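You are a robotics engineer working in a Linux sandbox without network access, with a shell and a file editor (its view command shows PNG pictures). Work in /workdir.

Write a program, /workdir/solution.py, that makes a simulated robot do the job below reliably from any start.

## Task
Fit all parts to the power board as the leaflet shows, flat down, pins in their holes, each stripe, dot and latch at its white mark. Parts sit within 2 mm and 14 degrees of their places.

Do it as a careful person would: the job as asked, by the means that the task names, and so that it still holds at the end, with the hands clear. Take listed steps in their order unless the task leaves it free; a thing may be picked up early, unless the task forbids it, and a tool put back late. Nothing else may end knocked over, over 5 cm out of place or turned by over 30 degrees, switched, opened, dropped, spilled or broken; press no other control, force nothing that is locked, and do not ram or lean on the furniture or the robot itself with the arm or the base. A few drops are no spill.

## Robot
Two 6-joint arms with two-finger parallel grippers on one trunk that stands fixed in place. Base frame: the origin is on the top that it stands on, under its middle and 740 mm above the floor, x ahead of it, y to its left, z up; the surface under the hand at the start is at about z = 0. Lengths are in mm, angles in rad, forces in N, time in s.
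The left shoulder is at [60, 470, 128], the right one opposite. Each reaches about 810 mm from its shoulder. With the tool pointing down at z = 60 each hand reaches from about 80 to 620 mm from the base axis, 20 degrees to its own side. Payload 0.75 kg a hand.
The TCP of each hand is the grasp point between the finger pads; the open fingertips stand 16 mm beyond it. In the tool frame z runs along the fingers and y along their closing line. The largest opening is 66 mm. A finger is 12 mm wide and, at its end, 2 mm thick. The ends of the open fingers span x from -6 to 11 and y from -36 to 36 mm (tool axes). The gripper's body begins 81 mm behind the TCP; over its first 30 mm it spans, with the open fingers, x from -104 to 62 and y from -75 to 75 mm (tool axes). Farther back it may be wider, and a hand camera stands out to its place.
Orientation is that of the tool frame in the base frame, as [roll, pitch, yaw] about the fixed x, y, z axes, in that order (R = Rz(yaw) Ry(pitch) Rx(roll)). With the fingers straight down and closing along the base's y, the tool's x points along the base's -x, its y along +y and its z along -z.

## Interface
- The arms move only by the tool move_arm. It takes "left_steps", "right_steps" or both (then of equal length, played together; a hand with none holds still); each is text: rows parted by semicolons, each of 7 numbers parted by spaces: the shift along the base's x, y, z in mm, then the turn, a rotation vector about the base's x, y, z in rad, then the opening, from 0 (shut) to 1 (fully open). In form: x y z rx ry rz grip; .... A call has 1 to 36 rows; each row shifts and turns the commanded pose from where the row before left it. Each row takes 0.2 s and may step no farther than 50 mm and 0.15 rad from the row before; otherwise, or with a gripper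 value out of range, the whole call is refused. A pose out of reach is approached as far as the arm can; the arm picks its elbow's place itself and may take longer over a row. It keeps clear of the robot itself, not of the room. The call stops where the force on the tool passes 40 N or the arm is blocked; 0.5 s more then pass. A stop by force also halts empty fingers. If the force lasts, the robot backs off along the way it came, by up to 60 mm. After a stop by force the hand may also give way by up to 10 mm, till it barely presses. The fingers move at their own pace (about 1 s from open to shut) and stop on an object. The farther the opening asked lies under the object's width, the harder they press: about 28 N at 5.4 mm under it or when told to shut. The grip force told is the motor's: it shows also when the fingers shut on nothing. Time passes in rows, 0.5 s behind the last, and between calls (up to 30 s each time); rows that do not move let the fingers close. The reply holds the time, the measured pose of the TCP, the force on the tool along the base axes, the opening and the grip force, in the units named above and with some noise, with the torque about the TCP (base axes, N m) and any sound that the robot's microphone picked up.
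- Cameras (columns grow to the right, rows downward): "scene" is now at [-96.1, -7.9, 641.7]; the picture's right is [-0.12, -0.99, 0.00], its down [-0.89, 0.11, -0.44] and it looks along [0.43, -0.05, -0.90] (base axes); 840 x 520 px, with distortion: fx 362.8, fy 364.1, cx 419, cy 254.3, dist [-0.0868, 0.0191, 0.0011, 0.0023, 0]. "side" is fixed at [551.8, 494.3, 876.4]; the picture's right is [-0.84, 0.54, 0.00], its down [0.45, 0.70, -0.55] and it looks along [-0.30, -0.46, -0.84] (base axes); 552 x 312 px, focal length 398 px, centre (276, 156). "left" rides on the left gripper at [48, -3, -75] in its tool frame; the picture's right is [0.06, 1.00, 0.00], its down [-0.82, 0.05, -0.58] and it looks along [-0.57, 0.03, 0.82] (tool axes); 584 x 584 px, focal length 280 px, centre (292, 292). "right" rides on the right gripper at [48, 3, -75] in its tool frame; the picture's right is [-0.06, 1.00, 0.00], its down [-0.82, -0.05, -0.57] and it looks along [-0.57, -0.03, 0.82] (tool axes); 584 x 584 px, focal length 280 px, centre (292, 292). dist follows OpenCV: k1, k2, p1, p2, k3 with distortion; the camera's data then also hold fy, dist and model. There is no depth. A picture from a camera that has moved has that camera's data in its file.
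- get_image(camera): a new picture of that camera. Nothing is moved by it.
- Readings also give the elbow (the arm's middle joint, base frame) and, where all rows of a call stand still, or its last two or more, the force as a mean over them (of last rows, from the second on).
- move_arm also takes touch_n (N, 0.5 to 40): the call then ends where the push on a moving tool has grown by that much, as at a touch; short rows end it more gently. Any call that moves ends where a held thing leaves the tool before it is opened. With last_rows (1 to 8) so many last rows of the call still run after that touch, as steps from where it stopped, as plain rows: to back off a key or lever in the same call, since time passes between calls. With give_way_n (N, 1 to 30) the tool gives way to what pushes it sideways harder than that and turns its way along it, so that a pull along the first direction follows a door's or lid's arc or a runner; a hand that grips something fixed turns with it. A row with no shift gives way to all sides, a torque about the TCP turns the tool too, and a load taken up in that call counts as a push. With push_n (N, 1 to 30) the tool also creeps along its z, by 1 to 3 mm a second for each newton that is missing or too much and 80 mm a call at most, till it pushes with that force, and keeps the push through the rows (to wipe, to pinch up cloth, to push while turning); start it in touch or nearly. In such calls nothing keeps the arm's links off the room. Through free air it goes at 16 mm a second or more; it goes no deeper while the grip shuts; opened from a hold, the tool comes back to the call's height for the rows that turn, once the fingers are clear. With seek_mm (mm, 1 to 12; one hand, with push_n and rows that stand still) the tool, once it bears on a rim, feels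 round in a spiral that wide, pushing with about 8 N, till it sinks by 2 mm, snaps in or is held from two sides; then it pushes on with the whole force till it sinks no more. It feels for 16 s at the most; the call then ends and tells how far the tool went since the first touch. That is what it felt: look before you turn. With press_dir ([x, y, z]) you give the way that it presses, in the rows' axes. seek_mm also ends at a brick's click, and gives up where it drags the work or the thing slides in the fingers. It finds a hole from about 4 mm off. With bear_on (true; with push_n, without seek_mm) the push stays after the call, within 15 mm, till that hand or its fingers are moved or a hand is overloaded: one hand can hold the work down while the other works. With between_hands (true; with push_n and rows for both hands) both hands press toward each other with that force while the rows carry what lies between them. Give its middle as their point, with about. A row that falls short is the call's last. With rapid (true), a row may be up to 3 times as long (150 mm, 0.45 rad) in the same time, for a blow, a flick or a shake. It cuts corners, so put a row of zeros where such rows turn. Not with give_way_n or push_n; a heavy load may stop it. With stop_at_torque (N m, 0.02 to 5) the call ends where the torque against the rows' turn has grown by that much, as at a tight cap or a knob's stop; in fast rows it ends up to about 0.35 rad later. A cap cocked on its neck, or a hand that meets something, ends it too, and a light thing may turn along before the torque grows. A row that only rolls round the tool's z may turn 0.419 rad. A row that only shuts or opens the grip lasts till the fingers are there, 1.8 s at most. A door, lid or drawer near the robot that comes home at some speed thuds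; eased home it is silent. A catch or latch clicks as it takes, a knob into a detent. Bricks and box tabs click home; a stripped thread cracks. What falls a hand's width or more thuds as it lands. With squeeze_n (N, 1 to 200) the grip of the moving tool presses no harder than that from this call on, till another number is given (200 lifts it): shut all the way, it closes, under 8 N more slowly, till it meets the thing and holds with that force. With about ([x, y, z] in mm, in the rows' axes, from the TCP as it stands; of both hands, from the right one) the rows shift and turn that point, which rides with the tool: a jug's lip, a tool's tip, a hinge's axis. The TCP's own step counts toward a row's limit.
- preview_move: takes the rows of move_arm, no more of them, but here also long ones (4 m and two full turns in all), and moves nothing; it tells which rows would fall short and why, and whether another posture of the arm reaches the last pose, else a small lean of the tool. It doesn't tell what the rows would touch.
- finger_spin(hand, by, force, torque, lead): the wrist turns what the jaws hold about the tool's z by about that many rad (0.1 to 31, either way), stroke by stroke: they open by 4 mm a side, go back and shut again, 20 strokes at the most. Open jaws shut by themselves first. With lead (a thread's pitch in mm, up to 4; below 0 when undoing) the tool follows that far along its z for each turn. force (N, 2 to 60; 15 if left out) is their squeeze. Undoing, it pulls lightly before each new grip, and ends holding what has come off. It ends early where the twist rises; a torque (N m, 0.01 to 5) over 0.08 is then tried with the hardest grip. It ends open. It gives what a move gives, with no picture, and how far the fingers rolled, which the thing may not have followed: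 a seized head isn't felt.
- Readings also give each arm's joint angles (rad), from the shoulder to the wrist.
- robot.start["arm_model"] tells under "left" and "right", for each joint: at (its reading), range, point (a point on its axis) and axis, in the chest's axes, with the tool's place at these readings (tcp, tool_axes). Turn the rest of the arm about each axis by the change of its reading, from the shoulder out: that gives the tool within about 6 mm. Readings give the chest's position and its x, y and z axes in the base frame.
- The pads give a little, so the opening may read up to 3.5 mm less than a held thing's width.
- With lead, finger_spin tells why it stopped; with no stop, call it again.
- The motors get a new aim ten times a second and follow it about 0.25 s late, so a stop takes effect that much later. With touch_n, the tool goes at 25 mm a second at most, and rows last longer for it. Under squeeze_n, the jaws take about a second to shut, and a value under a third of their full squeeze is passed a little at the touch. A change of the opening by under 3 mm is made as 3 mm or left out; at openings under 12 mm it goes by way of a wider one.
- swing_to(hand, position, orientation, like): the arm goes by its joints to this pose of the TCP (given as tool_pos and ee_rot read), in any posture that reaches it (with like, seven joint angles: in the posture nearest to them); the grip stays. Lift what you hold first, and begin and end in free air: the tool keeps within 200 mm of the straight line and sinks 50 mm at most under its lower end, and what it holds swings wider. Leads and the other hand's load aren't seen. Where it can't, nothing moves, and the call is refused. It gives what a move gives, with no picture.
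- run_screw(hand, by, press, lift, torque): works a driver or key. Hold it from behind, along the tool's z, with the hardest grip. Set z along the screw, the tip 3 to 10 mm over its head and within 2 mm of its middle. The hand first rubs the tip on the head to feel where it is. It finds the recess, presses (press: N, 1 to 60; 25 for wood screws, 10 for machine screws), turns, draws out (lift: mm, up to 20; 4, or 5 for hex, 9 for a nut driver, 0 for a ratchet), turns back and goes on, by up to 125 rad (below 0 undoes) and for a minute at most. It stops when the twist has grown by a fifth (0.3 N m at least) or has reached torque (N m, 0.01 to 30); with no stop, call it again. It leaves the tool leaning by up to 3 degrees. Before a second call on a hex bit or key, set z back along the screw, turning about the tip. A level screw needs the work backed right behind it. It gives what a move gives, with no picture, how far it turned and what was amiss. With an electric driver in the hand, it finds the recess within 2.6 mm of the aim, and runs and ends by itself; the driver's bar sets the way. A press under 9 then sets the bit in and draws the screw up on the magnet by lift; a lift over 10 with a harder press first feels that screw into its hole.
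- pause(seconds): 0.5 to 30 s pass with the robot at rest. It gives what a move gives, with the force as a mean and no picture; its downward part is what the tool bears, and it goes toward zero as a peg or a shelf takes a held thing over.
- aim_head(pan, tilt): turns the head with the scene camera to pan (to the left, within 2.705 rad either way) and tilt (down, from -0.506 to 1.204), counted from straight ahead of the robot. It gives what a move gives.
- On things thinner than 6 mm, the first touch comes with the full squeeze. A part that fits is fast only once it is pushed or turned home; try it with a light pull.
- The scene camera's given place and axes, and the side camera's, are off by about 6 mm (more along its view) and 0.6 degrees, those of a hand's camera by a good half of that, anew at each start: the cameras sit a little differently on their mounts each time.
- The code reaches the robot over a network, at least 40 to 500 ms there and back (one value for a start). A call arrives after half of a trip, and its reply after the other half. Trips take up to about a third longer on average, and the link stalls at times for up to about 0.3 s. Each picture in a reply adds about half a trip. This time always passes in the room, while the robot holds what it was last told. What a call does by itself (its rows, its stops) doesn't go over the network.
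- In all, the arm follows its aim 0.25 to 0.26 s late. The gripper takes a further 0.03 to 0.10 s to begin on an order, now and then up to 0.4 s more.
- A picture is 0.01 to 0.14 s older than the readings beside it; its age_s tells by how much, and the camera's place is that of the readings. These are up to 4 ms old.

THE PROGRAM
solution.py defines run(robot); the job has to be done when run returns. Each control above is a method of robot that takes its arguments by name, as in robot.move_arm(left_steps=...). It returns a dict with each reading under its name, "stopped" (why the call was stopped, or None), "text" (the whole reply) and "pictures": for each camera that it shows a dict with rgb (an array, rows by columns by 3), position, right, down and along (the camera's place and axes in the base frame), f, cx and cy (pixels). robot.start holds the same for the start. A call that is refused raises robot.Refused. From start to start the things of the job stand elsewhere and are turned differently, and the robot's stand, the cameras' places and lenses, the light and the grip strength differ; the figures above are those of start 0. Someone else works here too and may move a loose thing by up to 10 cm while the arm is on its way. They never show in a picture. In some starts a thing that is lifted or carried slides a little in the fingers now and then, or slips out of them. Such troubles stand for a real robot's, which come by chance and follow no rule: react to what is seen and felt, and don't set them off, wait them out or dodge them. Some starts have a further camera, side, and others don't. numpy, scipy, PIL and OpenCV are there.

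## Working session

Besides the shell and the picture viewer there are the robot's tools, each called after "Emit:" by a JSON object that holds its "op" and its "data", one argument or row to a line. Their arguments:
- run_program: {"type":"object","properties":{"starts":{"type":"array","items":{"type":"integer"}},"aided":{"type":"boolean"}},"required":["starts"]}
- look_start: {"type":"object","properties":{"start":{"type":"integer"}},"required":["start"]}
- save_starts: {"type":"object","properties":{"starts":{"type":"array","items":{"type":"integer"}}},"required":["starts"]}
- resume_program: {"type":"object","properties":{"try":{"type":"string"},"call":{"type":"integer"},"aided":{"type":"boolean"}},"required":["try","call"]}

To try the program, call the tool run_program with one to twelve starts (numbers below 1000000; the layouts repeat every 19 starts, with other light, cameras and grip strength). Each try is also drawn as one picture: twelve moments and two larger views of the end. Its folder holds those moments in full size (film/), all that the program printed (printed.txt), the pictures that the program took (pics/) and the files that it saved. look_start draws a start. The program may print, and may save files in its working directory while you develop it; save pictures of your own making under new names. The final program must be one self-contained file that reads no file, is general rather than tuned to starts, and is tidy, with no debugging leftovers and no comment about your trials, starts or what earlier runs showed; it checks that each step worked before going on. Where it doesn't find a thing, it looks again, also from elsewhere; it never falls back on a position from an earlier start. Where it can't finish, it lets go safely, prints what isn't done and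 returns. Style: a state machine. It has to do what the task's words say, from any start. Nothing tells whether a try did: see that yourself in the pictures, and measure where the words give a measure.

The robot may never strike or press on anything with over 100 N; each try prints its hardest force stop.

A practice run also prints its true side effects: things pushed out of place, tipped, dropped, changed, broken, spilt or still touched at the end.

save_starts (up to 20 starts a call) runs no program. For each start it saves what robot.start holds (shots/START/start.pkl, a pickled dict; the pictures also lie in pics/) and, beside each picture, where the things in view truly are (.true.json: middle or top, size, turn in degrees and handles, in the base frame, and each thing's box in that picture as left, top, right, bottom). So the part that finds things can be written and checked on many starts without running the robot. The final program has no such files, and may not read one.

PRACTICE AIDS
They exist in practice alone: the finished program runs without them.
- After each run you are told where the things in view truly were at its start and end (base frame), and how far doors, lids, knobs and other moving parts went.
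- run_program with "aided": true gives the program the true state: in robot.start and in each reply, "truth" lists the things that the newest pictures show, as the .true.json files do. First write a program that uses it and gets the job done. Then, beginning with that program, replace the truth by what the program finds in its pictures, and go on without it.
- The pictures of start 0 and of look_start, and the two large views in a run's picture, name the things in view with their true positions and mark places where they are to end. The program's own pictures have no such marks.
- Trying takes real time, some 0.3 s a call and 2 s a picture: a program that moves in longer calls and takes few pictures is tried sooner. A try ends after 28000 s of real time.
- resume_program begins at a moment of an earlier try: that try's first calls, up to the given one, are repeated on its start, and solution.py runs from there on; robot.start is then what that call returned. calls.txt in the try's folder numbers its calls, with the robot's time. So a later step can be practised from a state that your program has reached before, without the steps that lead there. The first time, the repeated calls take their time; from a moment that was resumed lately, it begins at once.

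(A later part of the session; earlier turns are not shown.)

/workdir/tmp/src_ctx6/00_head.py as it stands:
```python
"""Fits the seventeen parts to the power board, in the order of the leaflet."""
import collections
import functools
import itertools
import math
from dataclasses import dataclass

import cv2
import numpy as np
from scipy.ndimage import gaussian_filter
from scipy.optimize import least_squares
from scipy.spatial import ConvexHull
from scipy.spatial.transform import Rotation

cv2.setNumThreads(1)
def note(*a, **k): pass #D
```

```bash
cd /workdir; cat src/70_job.py
```

```text
# ---------------------------------------------------------------- the job

# Doubts of a part's pose (mm, rad): one that rests, in the base's axes, and one that is held, in the tool's.
RESTING = (1.5, 1.5, 0.2, 0.01, 0.01, 0.05)
SEATED = (0.8, 0.8, 0.15, 0.005, 0.005, 0.02)
GRIPPED = (0.4, 1.0, 0.4, 0.02, 0.04, 0.02)
SLIPPED = (3.0, 1.0, 3.0, 0.05, 0.3, 0.05)
SLIPS = [(0, 0, 0), (0, 0, -0.2), (0, 0, 0.2), (-3, 0, 0), (3, 0, 0), (0, 3, 0), (0, 6, 0)]  # tool x, z; turn about y
SURVEY_SPOTS = [(120, 60), (130, 230), (120, 360), (-20, 370), (-160, 330), (-200, 200), (-190, 60)]


class Job:
    """The state machine. Each state is a method that does one step, checks it and gives the next state."""
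    PATIENCE = 10  # setbacks over one place

    def __init__(self, robot):
        self.robot, self.rng, self.print = robot, np.random.default_rng(0), Print()
        self.arms = [Arm(robot, name) for name in SIDES]
        self.room = self.arm = self.place = self.part = self.step = self.views = None
        self.hold = self.origin = None  # of a part that is held: its pose in the tool frame, and where it was taken
        self.misses = 0  # how often its pins did not drop in with this grip
        self.dropped = False  # whether it has left the fingers unasked
        self.shaken = False  # whether things may have moved since the last survey
        self.setbacks = collections.Counter()
        self.shunned = collections.defaultdict(list)  # for each kind, where a close look did not find it
        self.reviews = 0

    def run(self):
        state = self.prepare
        while state:
            note(state=state, job=self) #D
            try:
                state = state()
            except (Setback, self.robot.Refused) as setback:
                note('SETBACK', state.__name__, setback) #D
                self.setbacks[self.place] += 1
                state = self.recover if self.setbacks[self.place] < 2 * self.PATIENCE else self.finish

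    # ------------------------------------------------------------ looking

    def use(self, arm):
        """Makes this arm the one at work, and parks the other."""
        if self.arm not in (None, arm):
            self.arm.travel(self.room.blocks(), Arm.PARK)
        self.arm = arm

    def look_at(self, target, ranges, cost):
        """A view of the target from a posture that is free, easy and cheap by this cost of joints and eye."""
        arm, blocks = self.arm, self.room.blocks()
        wary = blocks + [slab(pose(), (2000, 2000), 35)]
        arm.grip = FULL_OPENING
        q, eyes = arm.viewpoints(target, ranges)
        costs = arm.strain(q) + cost(np.nan_to_num(q), unit(eyes - target))
        for _ in range(8):
            k, _ = cheapest(costs, lambda some: np.where(arm.clearance(wary, q[some]) < AMPLE, np.inf, 0))
            if k is None:
                break
            path = arm.route(blocks, q[k])
            if path is not None:
                arm.move(path)
                return arm.look()
            costs[k] = np.inf
        raise Setback('no view')

    def look_down_at(self, target):
        return self.look_at(target, (250, 280), lambda q, up: 0.15 * abs(q - self.arm.q).max(1) + 8 * (1 - up[:, 2]))

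    def look_round(self, part, count, views=()):
        """Close views of the part, each from another side and past the other parts."""
        views, target = list(views), part.middle

        def cost(q, up):
            alike = sum((up @ unit(view.pose[:3, 3] - target)).clip(0) ** 6 for view in views)
            return (0.2 * abs(q - self.arm.q).max(1) + 2.5 * alike + 8 * (0.75 - up[:, 2]).clip(0)
                    + 2 * self.room.hidden(part, up))

        while len(views) < count:
            views.append(self.look_at(target, (130, 160), cost))
        return views

    def sweep(self, arm):
        """Views from above of this arm's half of the work area."""
        self.use(arm)
        return [self.look_down_at(carry(self.room.station, (x, y * arm.side, 10))) for x, y in SURVEY_SPOTS]

    def seek_board(self, view):
        """The camera's pose over the board, which may be well off its guess, or None."""
        board, told = self.room.board, view.pose
        _, found, scale = self.print.search(view, board, 60, np.radians(np.arange(-9, 10, 3)), (0.88, 0.94, 1, 1.06, 1.13))
        found[:3, 3] = told[:3, 3] + (found[:3, 3] - told[:3, 3]) / scale
        view.pose = board @ inv(found) @ told
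        points, _ = self.print.register(view, board, (20, 0.1))
        camera, view.pose = inv(board) @ view.pose, told
        return camera if len(points) > 25 else None

    def track_board(self, view, near, reaches):
        """Corrects the board's pose by its print round this point; tells whether the print was seen."""
        for reach in reaches:
            board, count = self.print.track(view, self.room.board, near, reach)
            note(' board', count, gap(board @ inv(self.room.board) @ pose(p=near), pose(p=near))[[0, 1, 5]] * [1, 1, 57]) #D
            if count >= 3 + reach // 4:
                self.room.shift_board(board)
                return True
        return False

    def loose(self, kind):
        return [part for part in self.room.parts if part.shape.kind == kind and not part.place]

    def open_places(self):
        return [place for place in PLACES if all(part.place != place for part in self.room.parts)]

    def discover(self, chart, kind, count, *barred):
        known = [part.block for part in self.room.parts] + self.room.fixtures() + self.shunned[kind] + list(barred)
        found = chart.find(shapes()[kind], count, known + [slab(pose(), (25, 900), 100)], self.rng)
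        note('found', kind, [(p.shape.kind[:7], round(p.quality, 1), p.middle.round()) for p in found]) #D
        self.room.parts += found

    # ------------------------------------------------------------ states: getting to know the place

    def prepare(self):
        """Parks the arms, and finds the board and the station with the head's camera."""
        for arm in self.arms:
            arm.swing(Arm.PARK)
        self.arm = None
        for pan, tilt in ((0, 1.1), (0.3, 1.0), (-0.3, 1.0), (0, 0.85)):
            self.robot.aim_head(pan=pan, tilt=tilt)
            view = View(self.robot.get_image(camera='scene')['pictures']['scene'])
            score, board, _ = self.print.search(view, pose(p=(310, 0, BOARD_Z)), 180, np.radians(np.arange(0, 360, 4)))
            if score > 0.6:
                view.gain = balance([view], board)
                station, share = find_station([view], 2.0, np.radians(np.arange(-20, 21)))
                if share > 0.6:
                    self.room = Room(station, board)
                    return self.calibrate
        raise Setback('the board is not to be seen')

    def calibrate(self):
        """Learns where the hands truly are from their views of the board, and surveys the parts."""
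        sightings, views = [], {}
        for arm in self.arms:
            self.use(arm)
            mine = []

            def cost(q, up):
                apart = lengths((q[:, None] - [view.q for view in mine + [arm]]) * [2, 1, 1, 1, 1, 0.6]).min(1)
                return 0.5 * abs(q - arm.q).max(1) - apart.clip(0, 1.2) * bool(mine) + 3 * (0.75 - up[:, 2]).clip(0)

            for _ in range(14):
                target = carry(self.room.board, self.rng.uniform(-1, 1, 3) * (50, 30, 0))
                view = self.look_at(target, (230, 270) if len(mine) < 2 else (170, 240), cost)
                camera = self.seek_board(view)
                if camera is not None:
                    mine.append(view)
                    sightings.append((arm, view.q, camera))
                    self.room.board, misses = calibrate(self.arms, sightings, self.room.board)
                    if (misses[-len(mine):] < 3).sum() >= 8:
                        break
            else:
                raise Setback('the arm could not be measured')
            note('calibrated', arm.name, misses.round(1)) #D
            arm.gain = balance(mine, self.room.board)
            views[arm] = mine + self.sweep(arm)
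        for arm, view in ((arm, view) for arm in views for view in views[arm]):
            view.tool, view.gain = arm.tool_at(view.q), arm.gain
            view.pose = view.tool @ arm.mount
        self.views = sum(views.values(), [])
        self.print.learn(self.views, self.room.board)
        self.room.bench = self.room.station = self.station_in(self.views)
        return self.survey

    def station_in(self, views):
        return find_station(views, 1.0, yaw_of(self.room.station) + np.radians(np.arange(-6, 6.1, 0.25)))[0]

    def survey(self):
        """Finds the foams' slits in the views, and the parts that are not yet known."""
        views, self.views, self.shaken = self.views, None, False
        self.room.slits = [slit for side in SLITS for slit in find_slits(views, self.room.station, side)]
        chart, barred = Chart(self.room, views), [] if self.place else [Block(self.room.board, (*BOARD_HALF + 14, 60))]
        for kind in sorted(KINDS, key=lambda kind: not self.place or kind != self.place.kind):
            lacking = sum(place.kind == kind for place in self.open_places()) - len(self.loose(kind))
            if lacking > 0:
                self.discover(chart, kind, lacking, *barred)
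        return self.choose

    def resurvey(self):
        """Looks over the whole work area again, for the mat, the board and the parts may have moved."""
        self.shaken = False
        self.views = [view for arm in sorted(self.arms, key=lambda arm: arm is not self.arm) for view in self.sweep(arm)]
        before = self.room.station #D
        self.room.shift_station(self.station_in(self.views))
        note('station moved', gap(self.room.station, before)[[0, 1, 5]] * [1, 1, 57]) #D
        middle = self.room.board[:3, 3]
        view = self.look_down_at(middle)
        self.views.append(view)
        if not self.track_board(view, middle, [12]):
            before = self.room.board
            self.room.shift_board(self.print.search(view, before, 120, np.radians(np.arange(-45, 46, 3)))[1])
            if not self.track_board(view, middle, [12]):
                self.room.shift_board(before)
        self.track_board(view, middle, [3])
        return self.survey

    # ------------------------------------------------------------ states: one part

    def choose(self):
        """Takes the next place of the leaflet, and the nearest part for it."""
        places = [place for place in self.open_places() if self.setbacks[place] < self.PATIENCE]
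        if not places:
            return self.review
        self.place = places[0]
        if self.shaken:
            return self.resurvey
        seat = (self.room.board @ self.place.pose)[:3, 3]
        self.part = min(self.loose(self.place.kind), default=None,
                        key=lambda part: norm(part.middle - seat) - 300 * part.named)
        return self.examine if self.part else self.search

    def search(self):
        """Looks for a part that is not where it was: round that spot first, then everywhere."""
        kind = self.place.kind
        if self.part:
            spot = self.part.middle
            self.room.parts.remove(self.part)
            self.part, before = None, len(self.loose(kind))
            views = [self.look_down_at(spot * (1, 1, 0) + shift) for shift in 60 * rz(np.arange(3) * 2.1)[:, :, 0]]
            self.discover(Chart(self.room, views), kind, 1)
            if len(self.loose(kind)) > before:
                return self.choose
        else:
            self.shunned[kind].clear()
        self.setbacks[self.place] += 1
        self.room.parts = [part for part in self.room.parts
                           if part.named or part.quality > 1.6 + 0.4 * self.setbacks[self.place]]
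        return self.resurvey

    def examine(self):
        """Finds from close by how the part lies."""
        part, shape = self.part, self.part.shape
        step = plan(self.room, self.arms, part, self.place, self.rng)
        self.use(step.arm if step.cost < np.inf else self.arms[int(part.middle[1] < 0)])
        views = self.look_round(part, 3)
        if norm(part.pose[:3, 3] - (self.room.board @ self.place.pose)[:3, 3]) < 10 and self.seated(part, self.place, views):
            part.place = self.place
            return self.choose
        floor = float(self.room.floor_at(part.middle))
        where = views, shape, part.middle, 12, floor, self.rng, [part.pose]
        seen = identify(*where, rivals=not part.named)
        last = follow(views[-1:], seen.shape, seen.pose, RESTING, floor=floor)
        note('examined', seen.shape.kind, 'q %.1f last %.1f tilt %.0f' % (seen.quality, last.quality, np.degrees(np.arccos(seen.pose[2, 2]))), #D
             seen.middle, 'moved', seen.middle - part.middle, '%.0f' % np.degrees(turned_by(shape, seen.pose, part.pose)), fit=(seen.shape.kind, seen.pose, 3)) #D
        if min(seen.quality, last.quality + 0.7) < seen.shape.poor:
            self.shunned[shape.kind].append(Block(pose(p=part.middle), (8, 8, 40)))
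            self.setbacks[self.place] += 1
            return self.search
        if seen.shape is not shape:
            part.shape, part.pose, part.named = seen.shape, seen.pose, True
            return self.choose
        upright, part.spun = seen.pose[2, 2] > 0.8, True
        if shape.blank and upright:
            slit = min(self.room.slits, key=lambda slit: slit.distance(seen.pose[:3, 3]))
            part.spun = slit.distance(seen.pose[:3, 3]) < 1.5
            seen.pose = pose(turn_onto(EZ, seen.pose[:3, 2]) @ slit.pose[:3, :3], seen.pose[:3, 3])
        part.pose, part.quality, part.named, part.read = seen.pose, seen.quality, True, upright
        return self.grasp

    def grasp(self):
        """Takes the part, keeping it in sight on the way down."""
        part, shape = self.part, self.part.shape
        step = plan(self.room, self.arms, part, self.place, self.rng)
        if step.cost == np.inf:
            raise Setback('no way to grip it')
        self.use(step.arm)
        arm, floor = self.arm, float(self.room.floor_at(part.middle))
        note('plan', arm.name, 'cost %.1f' % step.cost, 'final' if step.final else 'rest %.0f' % step.end[2, 2], 'open %.1f' % step.opening, #D
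             'closing', step.grip[:3, 1], 'tilt %.0f' % np.degrees(np.arccos(-(part.pose @ step.grip)[2, 2]))) #D

        def goal(height):
            tool = part.pose @ step.grip
            return moved(tool, height * way_out(tool))

        def in_sight():
            fit = follow([arm.look()], shape, part.pose, RESTING, floor=floor)
            note(' sight q %.1f' % fit.quality, gap(fit.pose, part.pose) * [1, 1, 1, 57, 57, 57], fit=(shape.kind, fit.pose, 1)) #D
            if fit.quality > shape.poor - 0.7:
                part.pose = fit.pose
            return fit.quality > shape.poor - 0.7

        arm.grip = step.opening
        arm.travel(self.room.blocks(), arm.joints_for(goal(HOVER)))
        if not in_sight():
            raise Setback('it is not where it was')
        arm.line(goal(16))
        if not in_sight():
            raise Setback('it is not where it was')
        for height in (6, 0):
            arm.nudge(gap(goal(height), arm.tool)[:3])
        miss = gap(arm.tool, goal(0))
        note(' arrived', miss[:3] @ arm.tool[:3, :3], miss[3:] * 57, 'dz %.1f' % miss[2], arm.reply[arm.name + '_wrist_force']) #D
        in_sight()
        if miss[2] > 3.5:
            self.room.failures.append(goal(0))
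            raise Setback('the fingers did not get down')
        hold = inv(arm.tool) @ part.pose
        arm.set_grip(0)
        self.hold, self.origin, self.misses = squared(shape, hold), part.pose, 0
        note(' shut %.1f of %.1f' % (arm.opening, width_in(shape, inv(self.hold))), arm.reply[arm.name + '_grip_force']) #D
        if not self.holding():
            self.room.failures.append(goal(0))
            raise Setback('the fingers shut on nothing')
        return self.draw_out if part.pose[2, 2] > 0.8 else self.lift

    def draw_out(self):
        """Draws the pins out. Where the foam clings to them, a pull too light to lift the mat works them free."""
        arm, start, clings = self.arm, self.arm.tool[2, 3], False
        arm.line(moved(arm.tool, 7 * EZ))
        for _ in range(120):
            clings = clings or arm.force[2] < -9.5
            if clings:
                self.shaken = True
                arm.rest(15)
            note(' draw %.1f' % (arm.tool[2, 3] - start), arm.force, arm.opening) #D
            if not self.holding():
                raise Setback('it slipped out')
            if arm.tool[2, 3] - start > (8 if clings else 4.5) and arm.force[2] > -7.5:
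                arm.feel()
                return self.lift
            step = (0.4 * (12 * EZ + arm.force)).clip((-1, -1, -5), (1, 1, 5)) if clings else 3 * EZ
            arm.play([np.r_[step, 0, 0, 0]])
        arm.set_grip(arm.opening + PICK_ROOM)
        self.hold = None
        raise Setback('it is stuck')

    def lift(self):
        """Lifts the part, and sees how it sits in the fingers."""
        self.arm.line(moved(self.arm.tool, (self.origin[2, 3] + HOVER - self.part.pose[2, 3]) * EZ))
        self.see_hold(self.arm.look(), first=True)
        return self.carry

    def holding(self):
        """Whether the part is still between the fingers; if so, the room is told where it is."""
        if self.hold is not None and self.arm.opening < 5:
            self.hold, self.dropped = None, True
        if self.hold is None:
            self.arm.load = np.zeros((0, 3))
        else:
            self.arm.load, self.part.pose = carry(self.hold, self.part.shape.hull), self.arm.tool @ self.hold
        return self.hold is not None

    def see_hold(self, view, first=False):
        """Corrects by a view how the part sits in the fingers; gives how it seems to sit now."""
        if not self.holding():
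            raise Setback('it slipped out')
        shape, tool, guess = self.part.shape, self.arm.tool, self.part.pose
        fit = follow([view], shape, guess, GRIPPED, tool[:3, :3], held=True)
        slipped = norm(carry(fit.pose, shape.middle) - self.part.middle) > 1.2
        note(' hold q %.1f' % fit.quality, np.kron(np.eye(2), tool[:3, :3].T) @ gap(fit.pose @ pose(p=shape.middle), guess @ pose(p=shape.middle)) * [1, 1, 1, 57, 57, 57], 'open %.1f' % self.arm.opening, fit=(shape.kind, fit.pose, 1)) #D
        if slipped or fit.quality < self.part.quality - 0.5:
            guesses = [tool @ small((x, 0, z, 0, angle, 0)) @ self.hold for x, z, angle in SLIPS]
            other = max((follow([view], shape, T, SLIPPED, tool[:3, :3], held=True) for T in guesses),
                        key=lambda fit: fit.score)
            note('  slip? q %.1f' % other.quality, np.kron(np.eye(2), tool[:3, :3].T) @ gap(other.pose @ pose(p=shape.middle), guess @ pose(p=shape.middle)) * [1, 1, 1, 57, 57, 57]) #D
            if other.quality > max(fit.quality + 0.5, shape.poor - 0.4):
                fit, slipped = other, True
        if first and shape.blank and guess[2, 2] < 0.8:
            fit.pose = spun_to_pins(view, shape, fit.pose)
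        if first or slipped:
            self.hold, self.part.quality = inv(tool) @ fit.pose, fit.quality
            self.holding()
        return inv(tool) @ fit.pose

    def carry(self):
        """Decides where the held part goes, and brings it over there."""
        arm, part = self.arm, self.part
        if self.misses >= 2:
            part.read, part.spun = False, part.spun and self.step.final
        self.step = Planner(self.room, self.arms, part, self.place, arm).first_step()
        note('carry', 'cost %.1f' % self.step.cost, 'final' if self.step.final else 'rest %.0f' % self.step.end[2, 2], self.step.end[:3, 3]) #D
        if self.step.cost == np.inf:
            self.room.failures.append(self.origin @ inv(self.hold))
            self.step.end = self.origin
        self.hover(self.step.end)
        if self.step.cost == np.inf:
            return self.set_down
        if self.step.final:
            return self.insert
        return self.stand if self.step.end[2, 2] > 0.9 and not part.shape.stands else self.set_down

    def hover(self, end):
        self.arm.travel(self.room.blocks(self.part), self.arm.joints_for(moved(end @ inv(self.hold), HOVER * EZ)))

    def let_go(self, room):
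        """Takes the push off the part, opens the fingers by this much and draws them clear."""
        arm, rise = self.arm, min((self.arm.force[2] - 3) / 2.2, 5)
        if rise > 0.5:
            arm.play([np.r_[0, 0, rise, 0, 0, 0]])
        if not self.holding():
            raise Setback('it slipped out')
        before = arm.tool
        arm.set_grip(width_in(self.part.shape, inv(self.hold)) + room)
        self.hold = None
        self.holding()
        arm.feel()
        note(' opened %.1f' % rise, gap(arm.tool, before)[:3], arm.force, arm.edge) #D
        for height in (12, HOVER):
            arm.line(moved(before, height * way_out(before)))
            note(' lifted', gap(arm.tool, moved(before, height * way_out(before))) * [1, 1, 1, 57, 57, 57]) #D

    def way_to(self, end, view):
        """The tool's pose at which the held part would be at end, and the part's way there."""
        hold = self.see_hold(view)
        note(' miss', gap(self.arm.tool @ hold, end) * [1, 1, 1, 57, 57, 57], self.arm.reply[self.arm.name + '_wrist_force']) #D
        return end @ inv(hold), gap(end, self.arm.tool @ hold)[:3]

    def set_down(self):
        """Rests the part on a floor, so that it can be taken another way."""
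        arm, end = self.arm, self.step.end
        arm.line(moved(self.way_to(end, arm.look())[0], 14 * EZ))
        goal = self.way_to(end, arm.look())[0]
        for height in (4, -0.7):
            arm.nudge((gap(goal, arm.tool)[2] + height) * EZ)
        note(' down', gap(arm.tool @ self.hold, end) * [1, 1, 1, 57, 57, 57], arm.reply[arm.name + '_wrist_force']) #D
        self.let_go(PICK_ROOM)
        self.setbacks[self.place] += 0.5
        return self.choose

    def feed(self, aim):
        """Lowers the part, slides it (and twists a round one) to and fro till its pins drop in, and pushes it home."""
        arm, shape, down = self.arm, self.part.shape, [0, 0, -1]
        arm.line(moved(aim()[0], 17 * EZ))
        for height in (8, 2):
            arm.nudge(aim()[1] + height * EZ)
        twists = np.repeat([0, 0, 1, -1, 2, -2, 0], 2) * (0.28 if shape.blank else 0.17) * shape.round
        for attempt, twist in enumerate(np.diff(twists, prepend=0)):
            way = aim()[1]
            if way[2] > -1.5:
                note('in after', attempt) #D
                return arm.play([np.zeros(6)] * 4, push_n=7, press_dir=down)
            way -= twist * np.cross(EZ, self.part.middle - arm.tool[:3, 3])
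            beyond = min(0.4 * attempt, 1.0 if twists[attempt] else 2.2) * rz(2.6 * attempt)[:, 0]
            arm.nudge(way * (1, 1, 0) + beyond, twist, stride=0.7, rest=6, push_n=4, press_dir=down)
        if aim()[1][2] > -1.5:
            return arm.play([np.zeros(6)] * 4, push_n=7, press_dir=down)
        self.room.failures.append(arm.tool)
        self.misses += 1
        self.shaken |= not self.step.final
        raise Setback('the pins did not drop in')

    def stand(self):
        """Stands the part in a slit of the foam, so that it can be taken from above."""
        self.feed(lambda: self.way_to(self.step.end, self.arm.look()))
        self.let_go(PICK_ROOM)
        self.setbacks[self.place] += 0.5
        return self.choose

    def insert(self):
        """Puts the part into its holes, by the print round them."""
        on_board, looks = inv(self.room.board) @ self.step.end, itertools.count()

        def aim():
            view, first = self.arm.look(), not next(looks)
            if not self.track_board(view, carry(self.room.board, on_board[:3, 3]), (3, 12)[:1 + first]) and first:
                self.room.failures.append(moved(self.arm.tool, -HOVER * EZ))
                self.misses, self.shaken = self.misses + 1, True
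                raise Setback('the print is not to be seen')
            return self.way_to(self.room.board @ on_board, view)

        self.feed(aim)
        self.let_go(BOARD_ROOM)
        return self.check

    def seated(self, part, place, views):
        """Whether the views show the part flat down at this place, the right way round."""
        shape, seat = part.shape, self.room.board @ place.pose
        if shape.two_way and seat[:3, 0] @ part.pose[:3, 0] < 0:
            seat = seat @ pose(rz(np.pi))
        best = locate(views, shape, carry(seat, shape.middle), 3, BOARD_Z, self.rng, [seat])
        tight = follow(views, shape, seat, SEATED, floor=BOARD_Z)
        reversed_ = best.pose[2, 2] > 0.9 and not shape.blank and turned_by(shape, best.pose, seat) > 0.6
        fit = tight if tight.quality > best.quality - 0.25 and not reversed_ else best
        miss = gap(fit.pose @ pose(p=shape.middle), seat @ pose(p=shape.middle))
        note('CHECK', place.label, 'q %.1f tight %.1f' % (best.quality, tight.quality), miss * [1, 1, 1, 57, 57, 57], gap(best.pose @ pose(p=shape.middle), seat @ pose(p=shape.middle)) * [1, 1, 1, 57, 57, 57], fit=(shape.kind, fit.pose, len(views))) #D
        if fit.quality < shape.poor - 0.7:
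            return False
        part.pose = fit.pose
        return norm(miss[:2]) < 1.8 and miss[2] < 1.8 and turned_by(shape, fit.pose, seat, not shape.blank) < 0.22

    def check(self):
        """Makes sure that the part sits as it should."""
        if not self.seated(self.part, self.place, self.look_round(self.part, 2, [self.arm.look()])):
            raise Setback('it does not sit right')
        self.part.place = self.place
        return self.choose

    # ------------------------------------------------------------ states: setbacks and the end

    def recover(self):
        """Gets the hand clear, and takes the work up again."""
        if self.room is None or not self.room.parts and self.place is None:
            return self.prepare
        arm = self.arm
        if arm.reply['stopped']:
            self.shaken = True
            self.room.failures.append(arm.tool)
        arm.rest(0.5)
        arm.feel()
        if arm.clearance(self.room.blocks(*[self.part] * self.holding()), arm.q) < AMPLE:
            arm.line(moved(arm.tool, HOVER * way_out(arm.tool)))
        if self.holding():
            self.see_hold(arm.look())
            return self.carry
        dropped, self.dropped = self.dropped, False
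        return self.search if dropped else self.choose

    def review(self):
        """Looks at all fitted parts once more, and gives the places that are still open another turn."""
        self.reviews += 1
        if self.reviews > 3:
            return self.finish
        views = []
        for part in sorted((part for part in self.room.parts if part.place), key=lambda part: part.middle[1]):
            plain = [view for view in views if norm(view.pose[:3, 3] - part.middle) < 190
                     and self.room.hidden(part, unit(view.pose[:3, 3] - part.middle)[None])[0] < 0.2]
            mine = self.look_round(part, 2, views_of(plain, part.middle, part.shape.radius, 3))
            views += [view for view in mine if view not in views]
            if not self.seated(part, part.place, mine):
                part.place = None
        for place in self.open_places():
            self.setbacks[place] = min(self.setbacks[place], self.PATIENCE / 2)
        return self.choose if self.open_places() else self.finish

    def finish(self):
        """Puts back what is still held, parks the arm and tells what isn't done."""
        if self.arm and self.holding():
            with contextlib.suppress(Setback, self.robot.Refused):
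                self.hover(self.origin)
            with contextlib.suppress(Setback, self.robot.Refused):
                self.arm.play([np.r_[-8 * EZ, 0, 0, 0]] * 36, touch_n=6)
            with contextlib.suppress(Setback, self.robot.Refused):
                self.let_go(PICK_ROOM)
        if self.arm:
            with contextlib.suppress(Setback, self.robot.Refused):
                self.arm.travel(self.room.blocks(), Arm.PARK)
        undone = [place.label for place in (self.open_places() if self.room else PLACES)]
        print('Not fitted: ' + ', '.join(undone) if undone else 'All parts are fitted.')


def squared(shape, hold):
    """How a part that lay so between the open fingers sits once they have shut on it."""
    closing = hold[1, :3]
    if shape.round and abs(closing[2]) < 0.7:
        normal = unit(closing * (1, 1, 0))
    else:
        normal = np.sign(closing) * (abs(closing) == abs(closing).max())
    R = turn_onto(hold[:3, :3] @ normal, EY) @ hold[:3, :3]
    across = (shape.hull - shape.middle) @ R[1]
    middle = carry(hold, shape.middle) * (1, 0, 1) - EY * (across.max() + across.min()) / 2
    return pose(R, middle - R @ shape.middle)


def run(robot):
    Job(robot).run()
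```

```bash
cd /workdir; cat src/00_head.py src/10_geometry.py src/50_arm.py
```

```text
"""Fits the seventeen parts to the power board, in the order of the leaflet."""
import collections
import contextlib
import functools
import itertools
import math
from dataclasses import dataclass

import cv2
import numpy as np
from scipy.ndimage import gaussian_filter
from scipy.optimize import least_squares
from scipy.spatial import ConvexHull
from scipy.spatial.transform import Rotation

cv2.setNumThreads(1)
def note(*a, **k): pass #D


# ---------------------------------------------------------------- geometry

EX, EY, EZ = np.eye(3)


def about(axis, angle):
    """The turn about the x, y or z axis; like most functions here, it takes arrays as well."""
    R, i, j = np.zeros(np.shape(angle) + (3, 3)), (axis + 1) % 3, (axis + 2) % 3
    R[..., axis, axis] = 1
    R[..., i, i] = R[..., j, j] = np.cos(angle)
    R[..., j, i] = np.sin(angle)
    R[..., i, j] = -R[..., j, i]
    return R


rx, ry, rz = (functools.partial(about, axis) for axis in range(3))


def turn(vector):
    return cv2.Rodrigues(np.asarray(vector, float))[0]


def turn_vector(R):
    return Rotation.from_matrix(R).as_rotvec()


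def turn_onto(a, b):
    """The least turn that takes the direction a to the direction b."""
    return Rotation.align_vectors(b, a)[0].as_matrix()


def pose(R=np.eye(3), p=(0, 0, 0)):
    T = np.zeros(np.broadcast_shapes(np.shape(R)[:-2], np.shape(p)[:-1]) + (4, 4))
    T[..., :3, :3], T[..., :3, 3], T[..., 3, 3] = R, p, 1
    return T


def inv(T):
    return np.linalg.inv(T)


def carry(T, points):
    shift = T[..., None, :3, 3] if np.ndim(points) > 1 else T[..., :3, 3]
    return np.asarray(points, float) @ np.swapaxes(T[..., :3, :3], -1, -2) + shift


def grid(*values):
    """All combinations of these values, one flat array for each."""
    return [axis.ravel() for axis in np.meshgrid(*values, indexing='ij')]


def small(x):
    """The pose made of a shift and a rotation vector."""
    return pose(turn(x[3:6]), x[:3])


def moved(T, shift=(0, 0, 0), spin=(0, 0, 0)):
    """T shifted along, and turned in its place about, the base's axes."""
    return pose(turn(spin) @ T[..., :3, :3], T[..., :3, 3] + shift)


def gap(A, B):
    """The shift and the turn, in the base's axes, that lead from B to A."""
    return np.r_[A[:3, 3] - B[:3, 3], turn_vector(A[:3, :3] @ B[:3, :3].T)]


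def norm(v):
    return float(np.linalg.norm(v))


def lengths(vectors):
    return np.linalg.norm(vectors, axis=-1)


def unit(v):
    return np.asarray(v, float) / lengths(v)[..., None]


def wrap(angle):
    return (angle + np.pi) % (2 * np.pi) - np.pi


def yaw_of(T):
    return math.atan2(T[1, 0], T[0, 0])


# ---------------------------------------------------------------- the arms' build

SIDES = {'left': 1.0, 'right': -1.0}
# The ranges in which the joints are used: clear of the robot itself and of singular postures.
JOINT_MIN = np.array([-0.5, -0.75, 0.36, -1.9, 0.2, -2.95])
JOINT_MAX = np.array([1.31, 1.16, 2.7, 1.9, 2.12, 2.95])
UPPER_ARM, FOREARM, HAND = np.array([59.55, 0, 300.0]), 300.0, 199.7
DOWN = np.diag([-1.0, 1.0, -1.0])


def shoulder(side):
    return np.array([60.0, 470.0 * side, 128.0])


def links(side, q):
    """The tool's pose, the elbow and the wrist at the joint angles q."""
    upper = rz(-side * q[..., 0]) @ ry(q[..., 1])
    fore = upper @ ry(q[..., 2])
    elbow = shoulder(side) + upper @ UPPER_ARM
    wrist = elbow + fore[..., 2] * FOREARM
    R = fore @ rz(-side * q[..., 3]) @ ry(q[..., 4]) @ rz(-side * q[..., 5])
    return pose(R, wrist + R[..., 2] * HAND), elbow, wrist


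def forward(side, q):
    return links(side, q)[0]


def inverse(side, T):
    """The joint angles that give the tool pose T; they hold a NaN where it is too far."""
    w = T[..., :3, 3] - T[..., :3, 2] * HAND - shoulder(side)
    upper, crook = norm(UPPER_ARM), math.atan2(UPPER_ARM[0], UPPER_ARM[2])
    cosine = (lengths(w) ** 2 - upper ** 2 - FOREARM ** 2) / (2 * upper * FOREARM)
    waist, bend = np.arctan2(w[..., 1], w[..., 0]), np.arccos(np.where(abs(cosine) > 1, np.nan, cosine))
    lean = (np.arctan2(lengths(w[..., :2]), w[..., 2]) - crook
            - np.arctan2(FOREARM * np.sin(bend), upper + FOREARM * cosine))
    M = ry(-lean - bend - crook) @ rz(-waist) @ T[..., :3, :3]
    return np.stack([-side * waist, lean, bend + crook, -side * np.arctan2(M[..., 1, 2], M[..., 0, 2]),
                     np.arccos(M[..., 2, 2].clip(-1, 1)), -side * np.arctan2(M[..., 2, 1], -M[..., 2, 0])], -1)


def camera_mount(side):
    """The hand camera's pose in the tool frame, by the drawing."""
    return pose(rz(math.radians(90 - 3.42 * side)) @ rx(math.radians(-35.11)), (48, -2.9 * side, -75))


# ---------------------------------------------------------------- pictures

class View:
    """A picture without distortion, and the pose of its camera."""

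    def __init__(self, picture):
        self.rgb = np.ascontiguousarray(picture['rgb'])
        self.f, self.centre = picture['f'], np.array([picture['cx'], picture['cy']]) - 0.5
        if picture.get('dist') is not None:
            K = np.array([[self.f, 0, self.centre[0]], [0, self.f, self.centre[1]], [0, 0, 1]])
            raw = K.copy()
            raw[1, 1] = picture['fy']
            self.rgb = cv2.undistort(self.rgb, raw, np.asarray(picture['dist'], float), None, K)
        axes = np.array([picture['right'], picture['down'], picture['along']]).T
        self.told = pose(Rotation.from_matrix(axes).as_matrix(), picture['position'])
        self.pose, self.gain, self.tool, self.opening = self.told, np.ones(3), None, 0.0
        self.size = np.array(self.rgb.shape[1::-1])

    def project(self, points, camera=None):
        camera = self.pose if camera is None else camera
        local = (points - camera[:3, 3]) @ camera[:3, :3]
        return local[..., :2] / np.maximum(local[..., 2:], 1.0) * self.f + self.centre

    def rays(self, pixels):
        flat = (np.asarray(pixels, float) - self.centre) / self.f
        return np.concatenate([flat, np.ones_like(flat[..., :1])], -1) @ self.pose[:3, :3].T

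    def ground(self, pixels, z):
        """Where these pixels lie if they are at the height z."""
        rays = self.rays(pixels)
        return self.pose[:3, 3] + rays * (z - self.pose[2, 3]) / np.minimum(rays[..., 2:], -1e-3)

    def holds(self, pixels, margin=2):
        return ((pixels >= margin) & (pixels <= self.size - 1 - margin)).all(-1)

    def flatten(self, image, plane, half, step):
        """The image as seen square onto a plane (rows along its y), and where it is valid."""
        u, v = (np.arange(-round(h / step), round(h / step) + 1) * step for h in half)
        points = plane[:3, 3] + u[None, :, None] * plane[:3, 0] + v[:, None, None] * plane[:3, 1]
        pixels = self.project(points).astype(np.float32)
        return cv2.remap(image, pixels, None, cv2.INTER_LINEAR), self.holds(pixels)


# ---------------------------------------------------------------- one arm

FULL_OPENING = 66.0


class Setback(Exception):
    """A step did not go as planned."""


def twist_at(point, origin, axes):
    """How a shift along, and a turn about, these axes at origin move a pose at point."""
    J = np.zeros((6, 6))
    J[:3, :3] = J[3:, 3:] = axes
    J[:3, 3:] = np.cross(axes.T, point - origin).T
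    return J


def cheapest(costs, penalties, batch=24, limit=np.inf):
    """The index with the least sum of cost and penalty, and that sum; penalties are dear to work out."""
    order, best = np.argsort(costs), None
    for first in range(0, len(order), batch):
        some = order[first:first + batch]
        some = some[costs[some] < limit]
        if not len(some):
            break
        totals = costs[some] + penalties(some)
        if totals.min() < limit:
            best, limit = some[totals.argmin()], totals.min()
    return best, limit


class Arm:
    """An arm. Its joint angles are as the motors read them; its poses are the true ones, once calibrated."""
    PARK = np.array([0.1, -0.2, 1.55, 0, 1.7, 0])

    def __init__(self, robot, name):
        self.robot, self.name, self.side, self.rng = robot, name, SIDES[name], np.random.default_rng(1)
        self.errors = np.zeros(18)  # of its base (6), its joints' zeros (6) and its camera's mount (6)
        self.bias = np.zeros(6)  # of the joints' readings against those that come with a picture
        self.edge = np.zeros(6)  # where each joint's command lies in its play, from -1 to 1
        self.grip, self.gain = FULL_OPENING, np.ones(3)
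        self.load = np.zeros((0, 3))  # the corners of what it holds, in the tool frame
        self.take(robot.start)

    def take(self, reply):
        self.reply, self.opening = reply, reply[self.name + '_opening']
        self.force = np.array(reply[self.name + '_wrist_force'], float)
        self.q = np.delete(reply[self.name + '_joint angles'], 2) + self.bias

    def tool_at(self, q):
        return small(self.errors[:6]) @ forward(self.side, q + self.errors[6:12])

    def joints_for(self, T):
        return inverse(self.side, inv(small(self.errors[:6])) @ T) - self.errors[6:12]

    @property
    def mount(self):
        return small(self.errors[12:]) @ camera_mount(self.side)

    @property
    def tool(self):
        return self.tool_at(self.q)

    def look(self):
        view = View(self.robot.get_image(camera=self.name)['pictures'][self.name])
        change = wrap(inverse(self.side, view.told @ inv(camera_mount(self.side))) - self.q)
        if abs(change).max() < 0.1:
            self.bias, self.q = self.bias + 0.3 * change, self.q + change
        view.q, view.tool, view.opening, view.gain = self.q, self.tool, self.opening, self.gain
        view.pose = view.tool @ self.mount
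        note(view=view, arm=self.name) #D
        return view

    def jacobian(self, q, point):
        """How each of the errors moves a pose at this point that rides on the hand."""
        q = q + self.errors[6:12]
        T, elbow, wrist = links(self.side, q)
        s, upper = -self.side, rz(-self.side * q[0])
        fore = upper @ ry(q[1] + q[2])
        axes = np.array([s * EZ, upper[:, 1], upper[:, 1], s * fore[:, 2],
                         (fore @ rz(s * q[3]))[:, 1], s * T[:3, 2]])
        pivots = np.array([shoulder(self.side)] * 2 + [elbow] + [wrist] * 3)
        return np.c_[twist_at(point, np.zeros(3), np.eye(3)), np.r_[np.cross(axes, point - pivots).T, axes.T],
                     twist_at(point, T[:3, 3], T[:3, :3])]

    def strain(self, q):
        """A cost that grows toward the ends of the joints' ranges and the singular postures."""
        room = np.minimum(q - JOINT_MIN, JOINT_MAX - q)
        room[..., 4] = np.minimum(room[..., 4], q[..., 4] + self.errors[10] - JOINT_MIN[4])
        cost = ((1 - room / (0.1, 0.2, 0.3, 0.5, 0.4, 0.3)).clip(0) ** 2).sum(-1) + 0.15 * q[..., 3] ** 2
        return np.where((room > 0).all(-1), cost, np.inf)

    def limb_clearance(self, blocks, q):
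        _, elbow, wrist = links(self.side, q + self.errors[6:12])
        crook = elbow - (rz(-self.side * q[..., 0]) @ ry(q[..., 1]))[..., 0] * UPPER_ARM[0]
        limbs = np.stack([crook, elbow, *(wrist + share * (elbow - wrist) for share in (0.15, 0.3, 0.45, 0.6))], -2)
        return clearance(blocks, carry(small(self.errors[:6]), limbs), np.array([10, 50, 35, 35, 35, 35]))

    def clearance(self, blocks, q):
        """How far the arm and its load keep from the blocks in each of these postures."""
        points, radii, spread = hand_balls()
        points = carry(self.tool_at(q), np.vstack([points + spread * self.grip_width, self.load]))
        return np.minimum(clearance(blocks, points, np.r_[radii, np.zeros(len(self.load))]),
                          self.limb_clearance(blocks, q))

    @property
    def grip_width(self):
        return max(self.grip, self.opening)

    @staticmethod
    def friction(q):
        """How far gravity takes each joint past its command, and half the play about that."""
        reach = ry(q[1])[0] @ UPPER_ARM
        return (np.array([0, 13.8 + 0.055 * reach, 6.5, 0, 0, 0]) / 1000,
                np.array([3, 15.4 + 0.028 * reach, 8.5, 3, 4.5, 4]) / 1000)

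    def feel(self):
        """Reads from the friction in the motors' torques where each joint lies in its play; the hand must be free."""
        wrist = links(self.side, self.q + self.errors[6:12])[2]
        torques = -np.r_[self.force / 1000, self.reply[self.name + '_torque']] @ self.jacobian(self.q, wrist)[:, 6:12]
        self.edge = ((torques + (0, 0.3, 0, 0, 0, 0)) / (0.3, 1.1, 1.0, 0.15, 0.22, np.inf)).clip(-1, 1)

    def command_for(self, q, edge):
        sag, play = self.friction(q)
        return q - sag + play * edge

    def rows(self, start, end, stride):
        for count in itertools.count(1):
            poses = forward(self.side, np.linspace(start, end, count + 1))
            steps = np.c_[np.diff(poses[:, :3, 3], axis=0), turn_vector(poses[1:, :3, :3] @ inv(poses[:-1])[:, :3, :3])]
            if lengths(steps[:, :3]).max() <= stride and lengths(steps[:, 3:]).max() <= 0.14:
                return list(steps)

    def play(self, steps, **options):
        for first in range(0, len(steps), 36):
            text = '; '.join('%.3f %.3f %.3f %.6f %.6f %.6f %.4f' % (*step, self.grip / FULL_OPENING)
                             for step in steps[first:first + 36])
            self.take(self.robot.move_arm(**{self.name + '_steps': text}, **options))
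            if self.reply['stopped'] or 'out of reach' in self.reply['text']:
                self.edge = np.zeros(6)
                raise Setback(self.reply['stopped'] or 'the arm fell short')

    def move(self, path, stride=45.0, share=1.0, rest=0):
        """Goes by the joints through these postures, taking up this share of their play as they reverse."""
        q, edge, steps = self.q, self.edge, []
        aim = self.command_for(q, edge)
        for goal in path:
            turned = np.where(abs(goal - q) > 0.0007, np.sign(goal - q), edge)
            slack = share * (turned - edge) * self.friction(q)[1]
            if abs(slack).max() > 0.01 and abs(goal - q).max() > 0.01:
                steps += self.rows(aim, aim + slack, stride)
                aim, slack = aim + slack, 0
            end = aim + slack + self.command_for(goal, turned) - self.command_for(q, turned)
            steps += self.rows(aim, end, stride)
            far, aim, q, edge = abs(goal - q) > 0.01, end, goal, turned
        self.play(steps + [np.zeros(6)] * rest)
        sag, play = self.friction(self.q)
        self.edge = np.where(far, edge, ((aim - self.q + sag) / play).clip(-1, 1))

    def line(self, goal, stride=12.0, **options):
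        """Goes straight to this pose of the tool."""
        way = gap(goal, self.tool)
        shares = np.linspace(0, 1, 2 + int(norm(way[:3]) / 25))[1:]
        path = self.joints_for(np.array([moved(self.tool, share * way[:3], share * way[3:]) for share in shares]))
        if not abs(np.diff([self.q, *path], axis=0)).max() < 0.8:
            raise Setback('no straight way')
        self.move(path, stride, **options)

    def nudge(self, shift, twist=0.0, stride=4.0, share=0.8, rest=0, **options):
        """Makes a short shift and a twist about the upright, drawn out sideways by what the joints' play will swallow."""
        sag, play = self.friction(self.q)
        aim, step, height = self.command_for(self.q, self.edge), np.array(shift, float), self.tool[2, 3]

        def end(step):
            return inverse(self.side, moved(forward(self.side, aim), step, twist * EZ))

        for _ in range(30):
            change = end(step) - aim
            real = change - change.clip(-share * play * (1 + self.edge), share * play * (1 - self.edge))
            step[:2] += 0.8 * (shift - (self.tool_at(self.q + real) - self.tool)[:3, 3])[:2]
        if not norm(step - shift) < 15:
            raise Setback('no straight way')
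        count = max(1, math.ceil(norm(step) / stride), math.ceil(abs(twist) / 0.07))
        self.play([np.r_[step, 0, 0, twist] / count] * count + [np.zeros(6)] * rest, **options)
        if 'push_n' in options:
            step[2] = self.tool[2, 3] - height
        self.edge = ((end(step) - self.q + sag) / play).clip(-1, 1)

    def set_grip(self, width):
        self.grip = float(np.clip(width, 0, FULL_OPENING))
        self.play([np.zeros(6)])

    def rest(self, seconds):
        self.take(self.robot.pause(seconds=seconds))

    def route(self, blocks, goal):
        """Postures that lead to goal with room to spare, or None."""
        if np.isnan(goal).any():
            return None
        least = self.clearance(blocks, np.array([self.q, goal]))
        ends = self.tool_at(np.array([self.q, goal]))

        def free(path):
            if np.isnan(path).any():
                return False
            postures = np.vstack([np.linspace(a, b, 2 + int(abs(b - a).max() / 0.03)) for a, b in zip(path, path[1:])])
            tips = self.tool_at(postures)[:, :3, 3]
            needed = np.minimum(least - 0.5 + 0.25 * lengths(tips[:, None] - ends[:, :3, 3]), 12).min(1)
            return all((self.clearance(blocks, postures[first::4]) >= needed[first::4]).all() for first in (0, 2, 1, 3)
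                       if first < len(postures))

        def steps_from(q):
            steps = q + self.rng.normal(0, (0.3, 0.3, 0.3, 0.3, 0.3, 0.01), (80, 6))
            steps = steps.clip(np.minimum(JOINT_MIN, q), np.maximum(JOINT_MAX, q))
            steps = steps[np.argsort(-self.tool_at(steps)[:, 2, 3])]
            return itertools.islice((step for step in steps if free([q, step])), 8)

        def paths():
            inward = -unit((ends[:, :3, 3] - shoulder(self.side)) * [1, 1, 0])
            for height, back in ((0, 0), (70, 0), (110, 0), (110, 50), (170, 70), (240, 120)):
                rise = (height - ends[:, 2, 3]).clip(0)
                yield self.joints_for(moved(ends, rise[:, None] * EZ + back * inward))[rise + back > 0]
            pairs = list(itertools.product(steps_from(self.q), steps_from(goal)))
            yield from pairs
            yield from ((a, self.PARK, b) for a, b in pairs)

        if least[1] < -3:
            return None
        return next(([*vias, goal] for vias in paths() if free([self.q, *vias, goal])), None)

    def travel(self, blocks, goal):
        path = self.route(blocks, goal)
        if path is None:
            raise Setback('no free way')
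        self.move(path)

    def swing(self, q):
        T = forward(self.side, q)
        self.take(self.robot.swing_to(hand=self.name, position=T[:3, 3].tolist(),
                                      orientation=Rotation.from_matrix(T[:3, :3]).as_euler('xyz').tolist(),
                                      like=np.insert(q, 2, 0).tolist()))

    def viewpoints(self, target, ranges, count=700):
        """Postures at random whose camera has the target in view, and where the camera then is."""
        rng, outward = self.rng, math.atan2(*(target - shoulder(self.side))[1::-1])
        R = (rz(outward) @ ry(rng.uniform(-0.9, 0.55, count)) @ rx(rng.normal(0, 0.25, count))
             @ rz(rng.uniform(-np.pi, np.pi, count)) @ DOWN)
        seen = unit(np.c_[rng.uniform(-0.1, 0.1, count), rng.uniform(-0.4, 0, count), np.ones(count)])
        local = carry(self.mount, seen * rng.uniform(*ranges, (count, 1)))
        tools = pose(R, target - np.einsum('nij,nj->ni', R, local))
        return self.joints_for(tools), carry(tools, self.mount[:3, 3])


def calibrate(arms, sightings, board):
    """Fits the arms' errors and the board's pose to the cameras' poses as the board showed them."""
    doubt = np.r_[[3] * 3, [0.006] * 3, [0.008, 0.02, 0.02, 0.06, 0.06, 0.06], [4] * 3, [0.008] * 3]
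    weight = 1 / np.r_[np.tile(doubt, len(arms)), 100, 100, 1]
    noise, focus = np.repeat([0.15, 0.0006], 3), pose(p=(0, 0, 110))
    for damping in (100, 30, 10, 3, 2, 2):
        A, b, misses = [np.diag(weight)], [-weight * np.r_[np.ravel([a.errors for a in arms]), 0, 0, 0]], []
        for arm, q, camera in sightings:
            expected = arm.tool_at(q) @ arm.mount @ focus
            miss = gap(board @ camera @ focus, expected) / noise
            J, first = np.zeros((6, len(weight))), 18 * arms.index(arm)
            J[:, first:first + 18] = arm.jacobian(q, expected[:3, 3])
            J[:, -3:] = -twist_at(expected[:3, 3], board[:3, 3], np.eye(3))[:, [0, 1, 5]]
            misses.append(norm(miss) / 6 ** 0.5)
            trust = 1 / math.hypot(1, misses[-1] / damping)
            A.append(trust * J / noise[:, None])
            b.append(trust * miss)
        x = np.linalg.lstsq(np.vstack(A), np.concatenate(b), rcond=None)[0]
        for k, arm in enumerate(arms):
            arm.errors = arm.errors + x[18 * k:18 * k + 18]
        board = moved(board, (x[-3], x[-2], 0), x[-1] * EZ)
    return board, np.array(misses)
```

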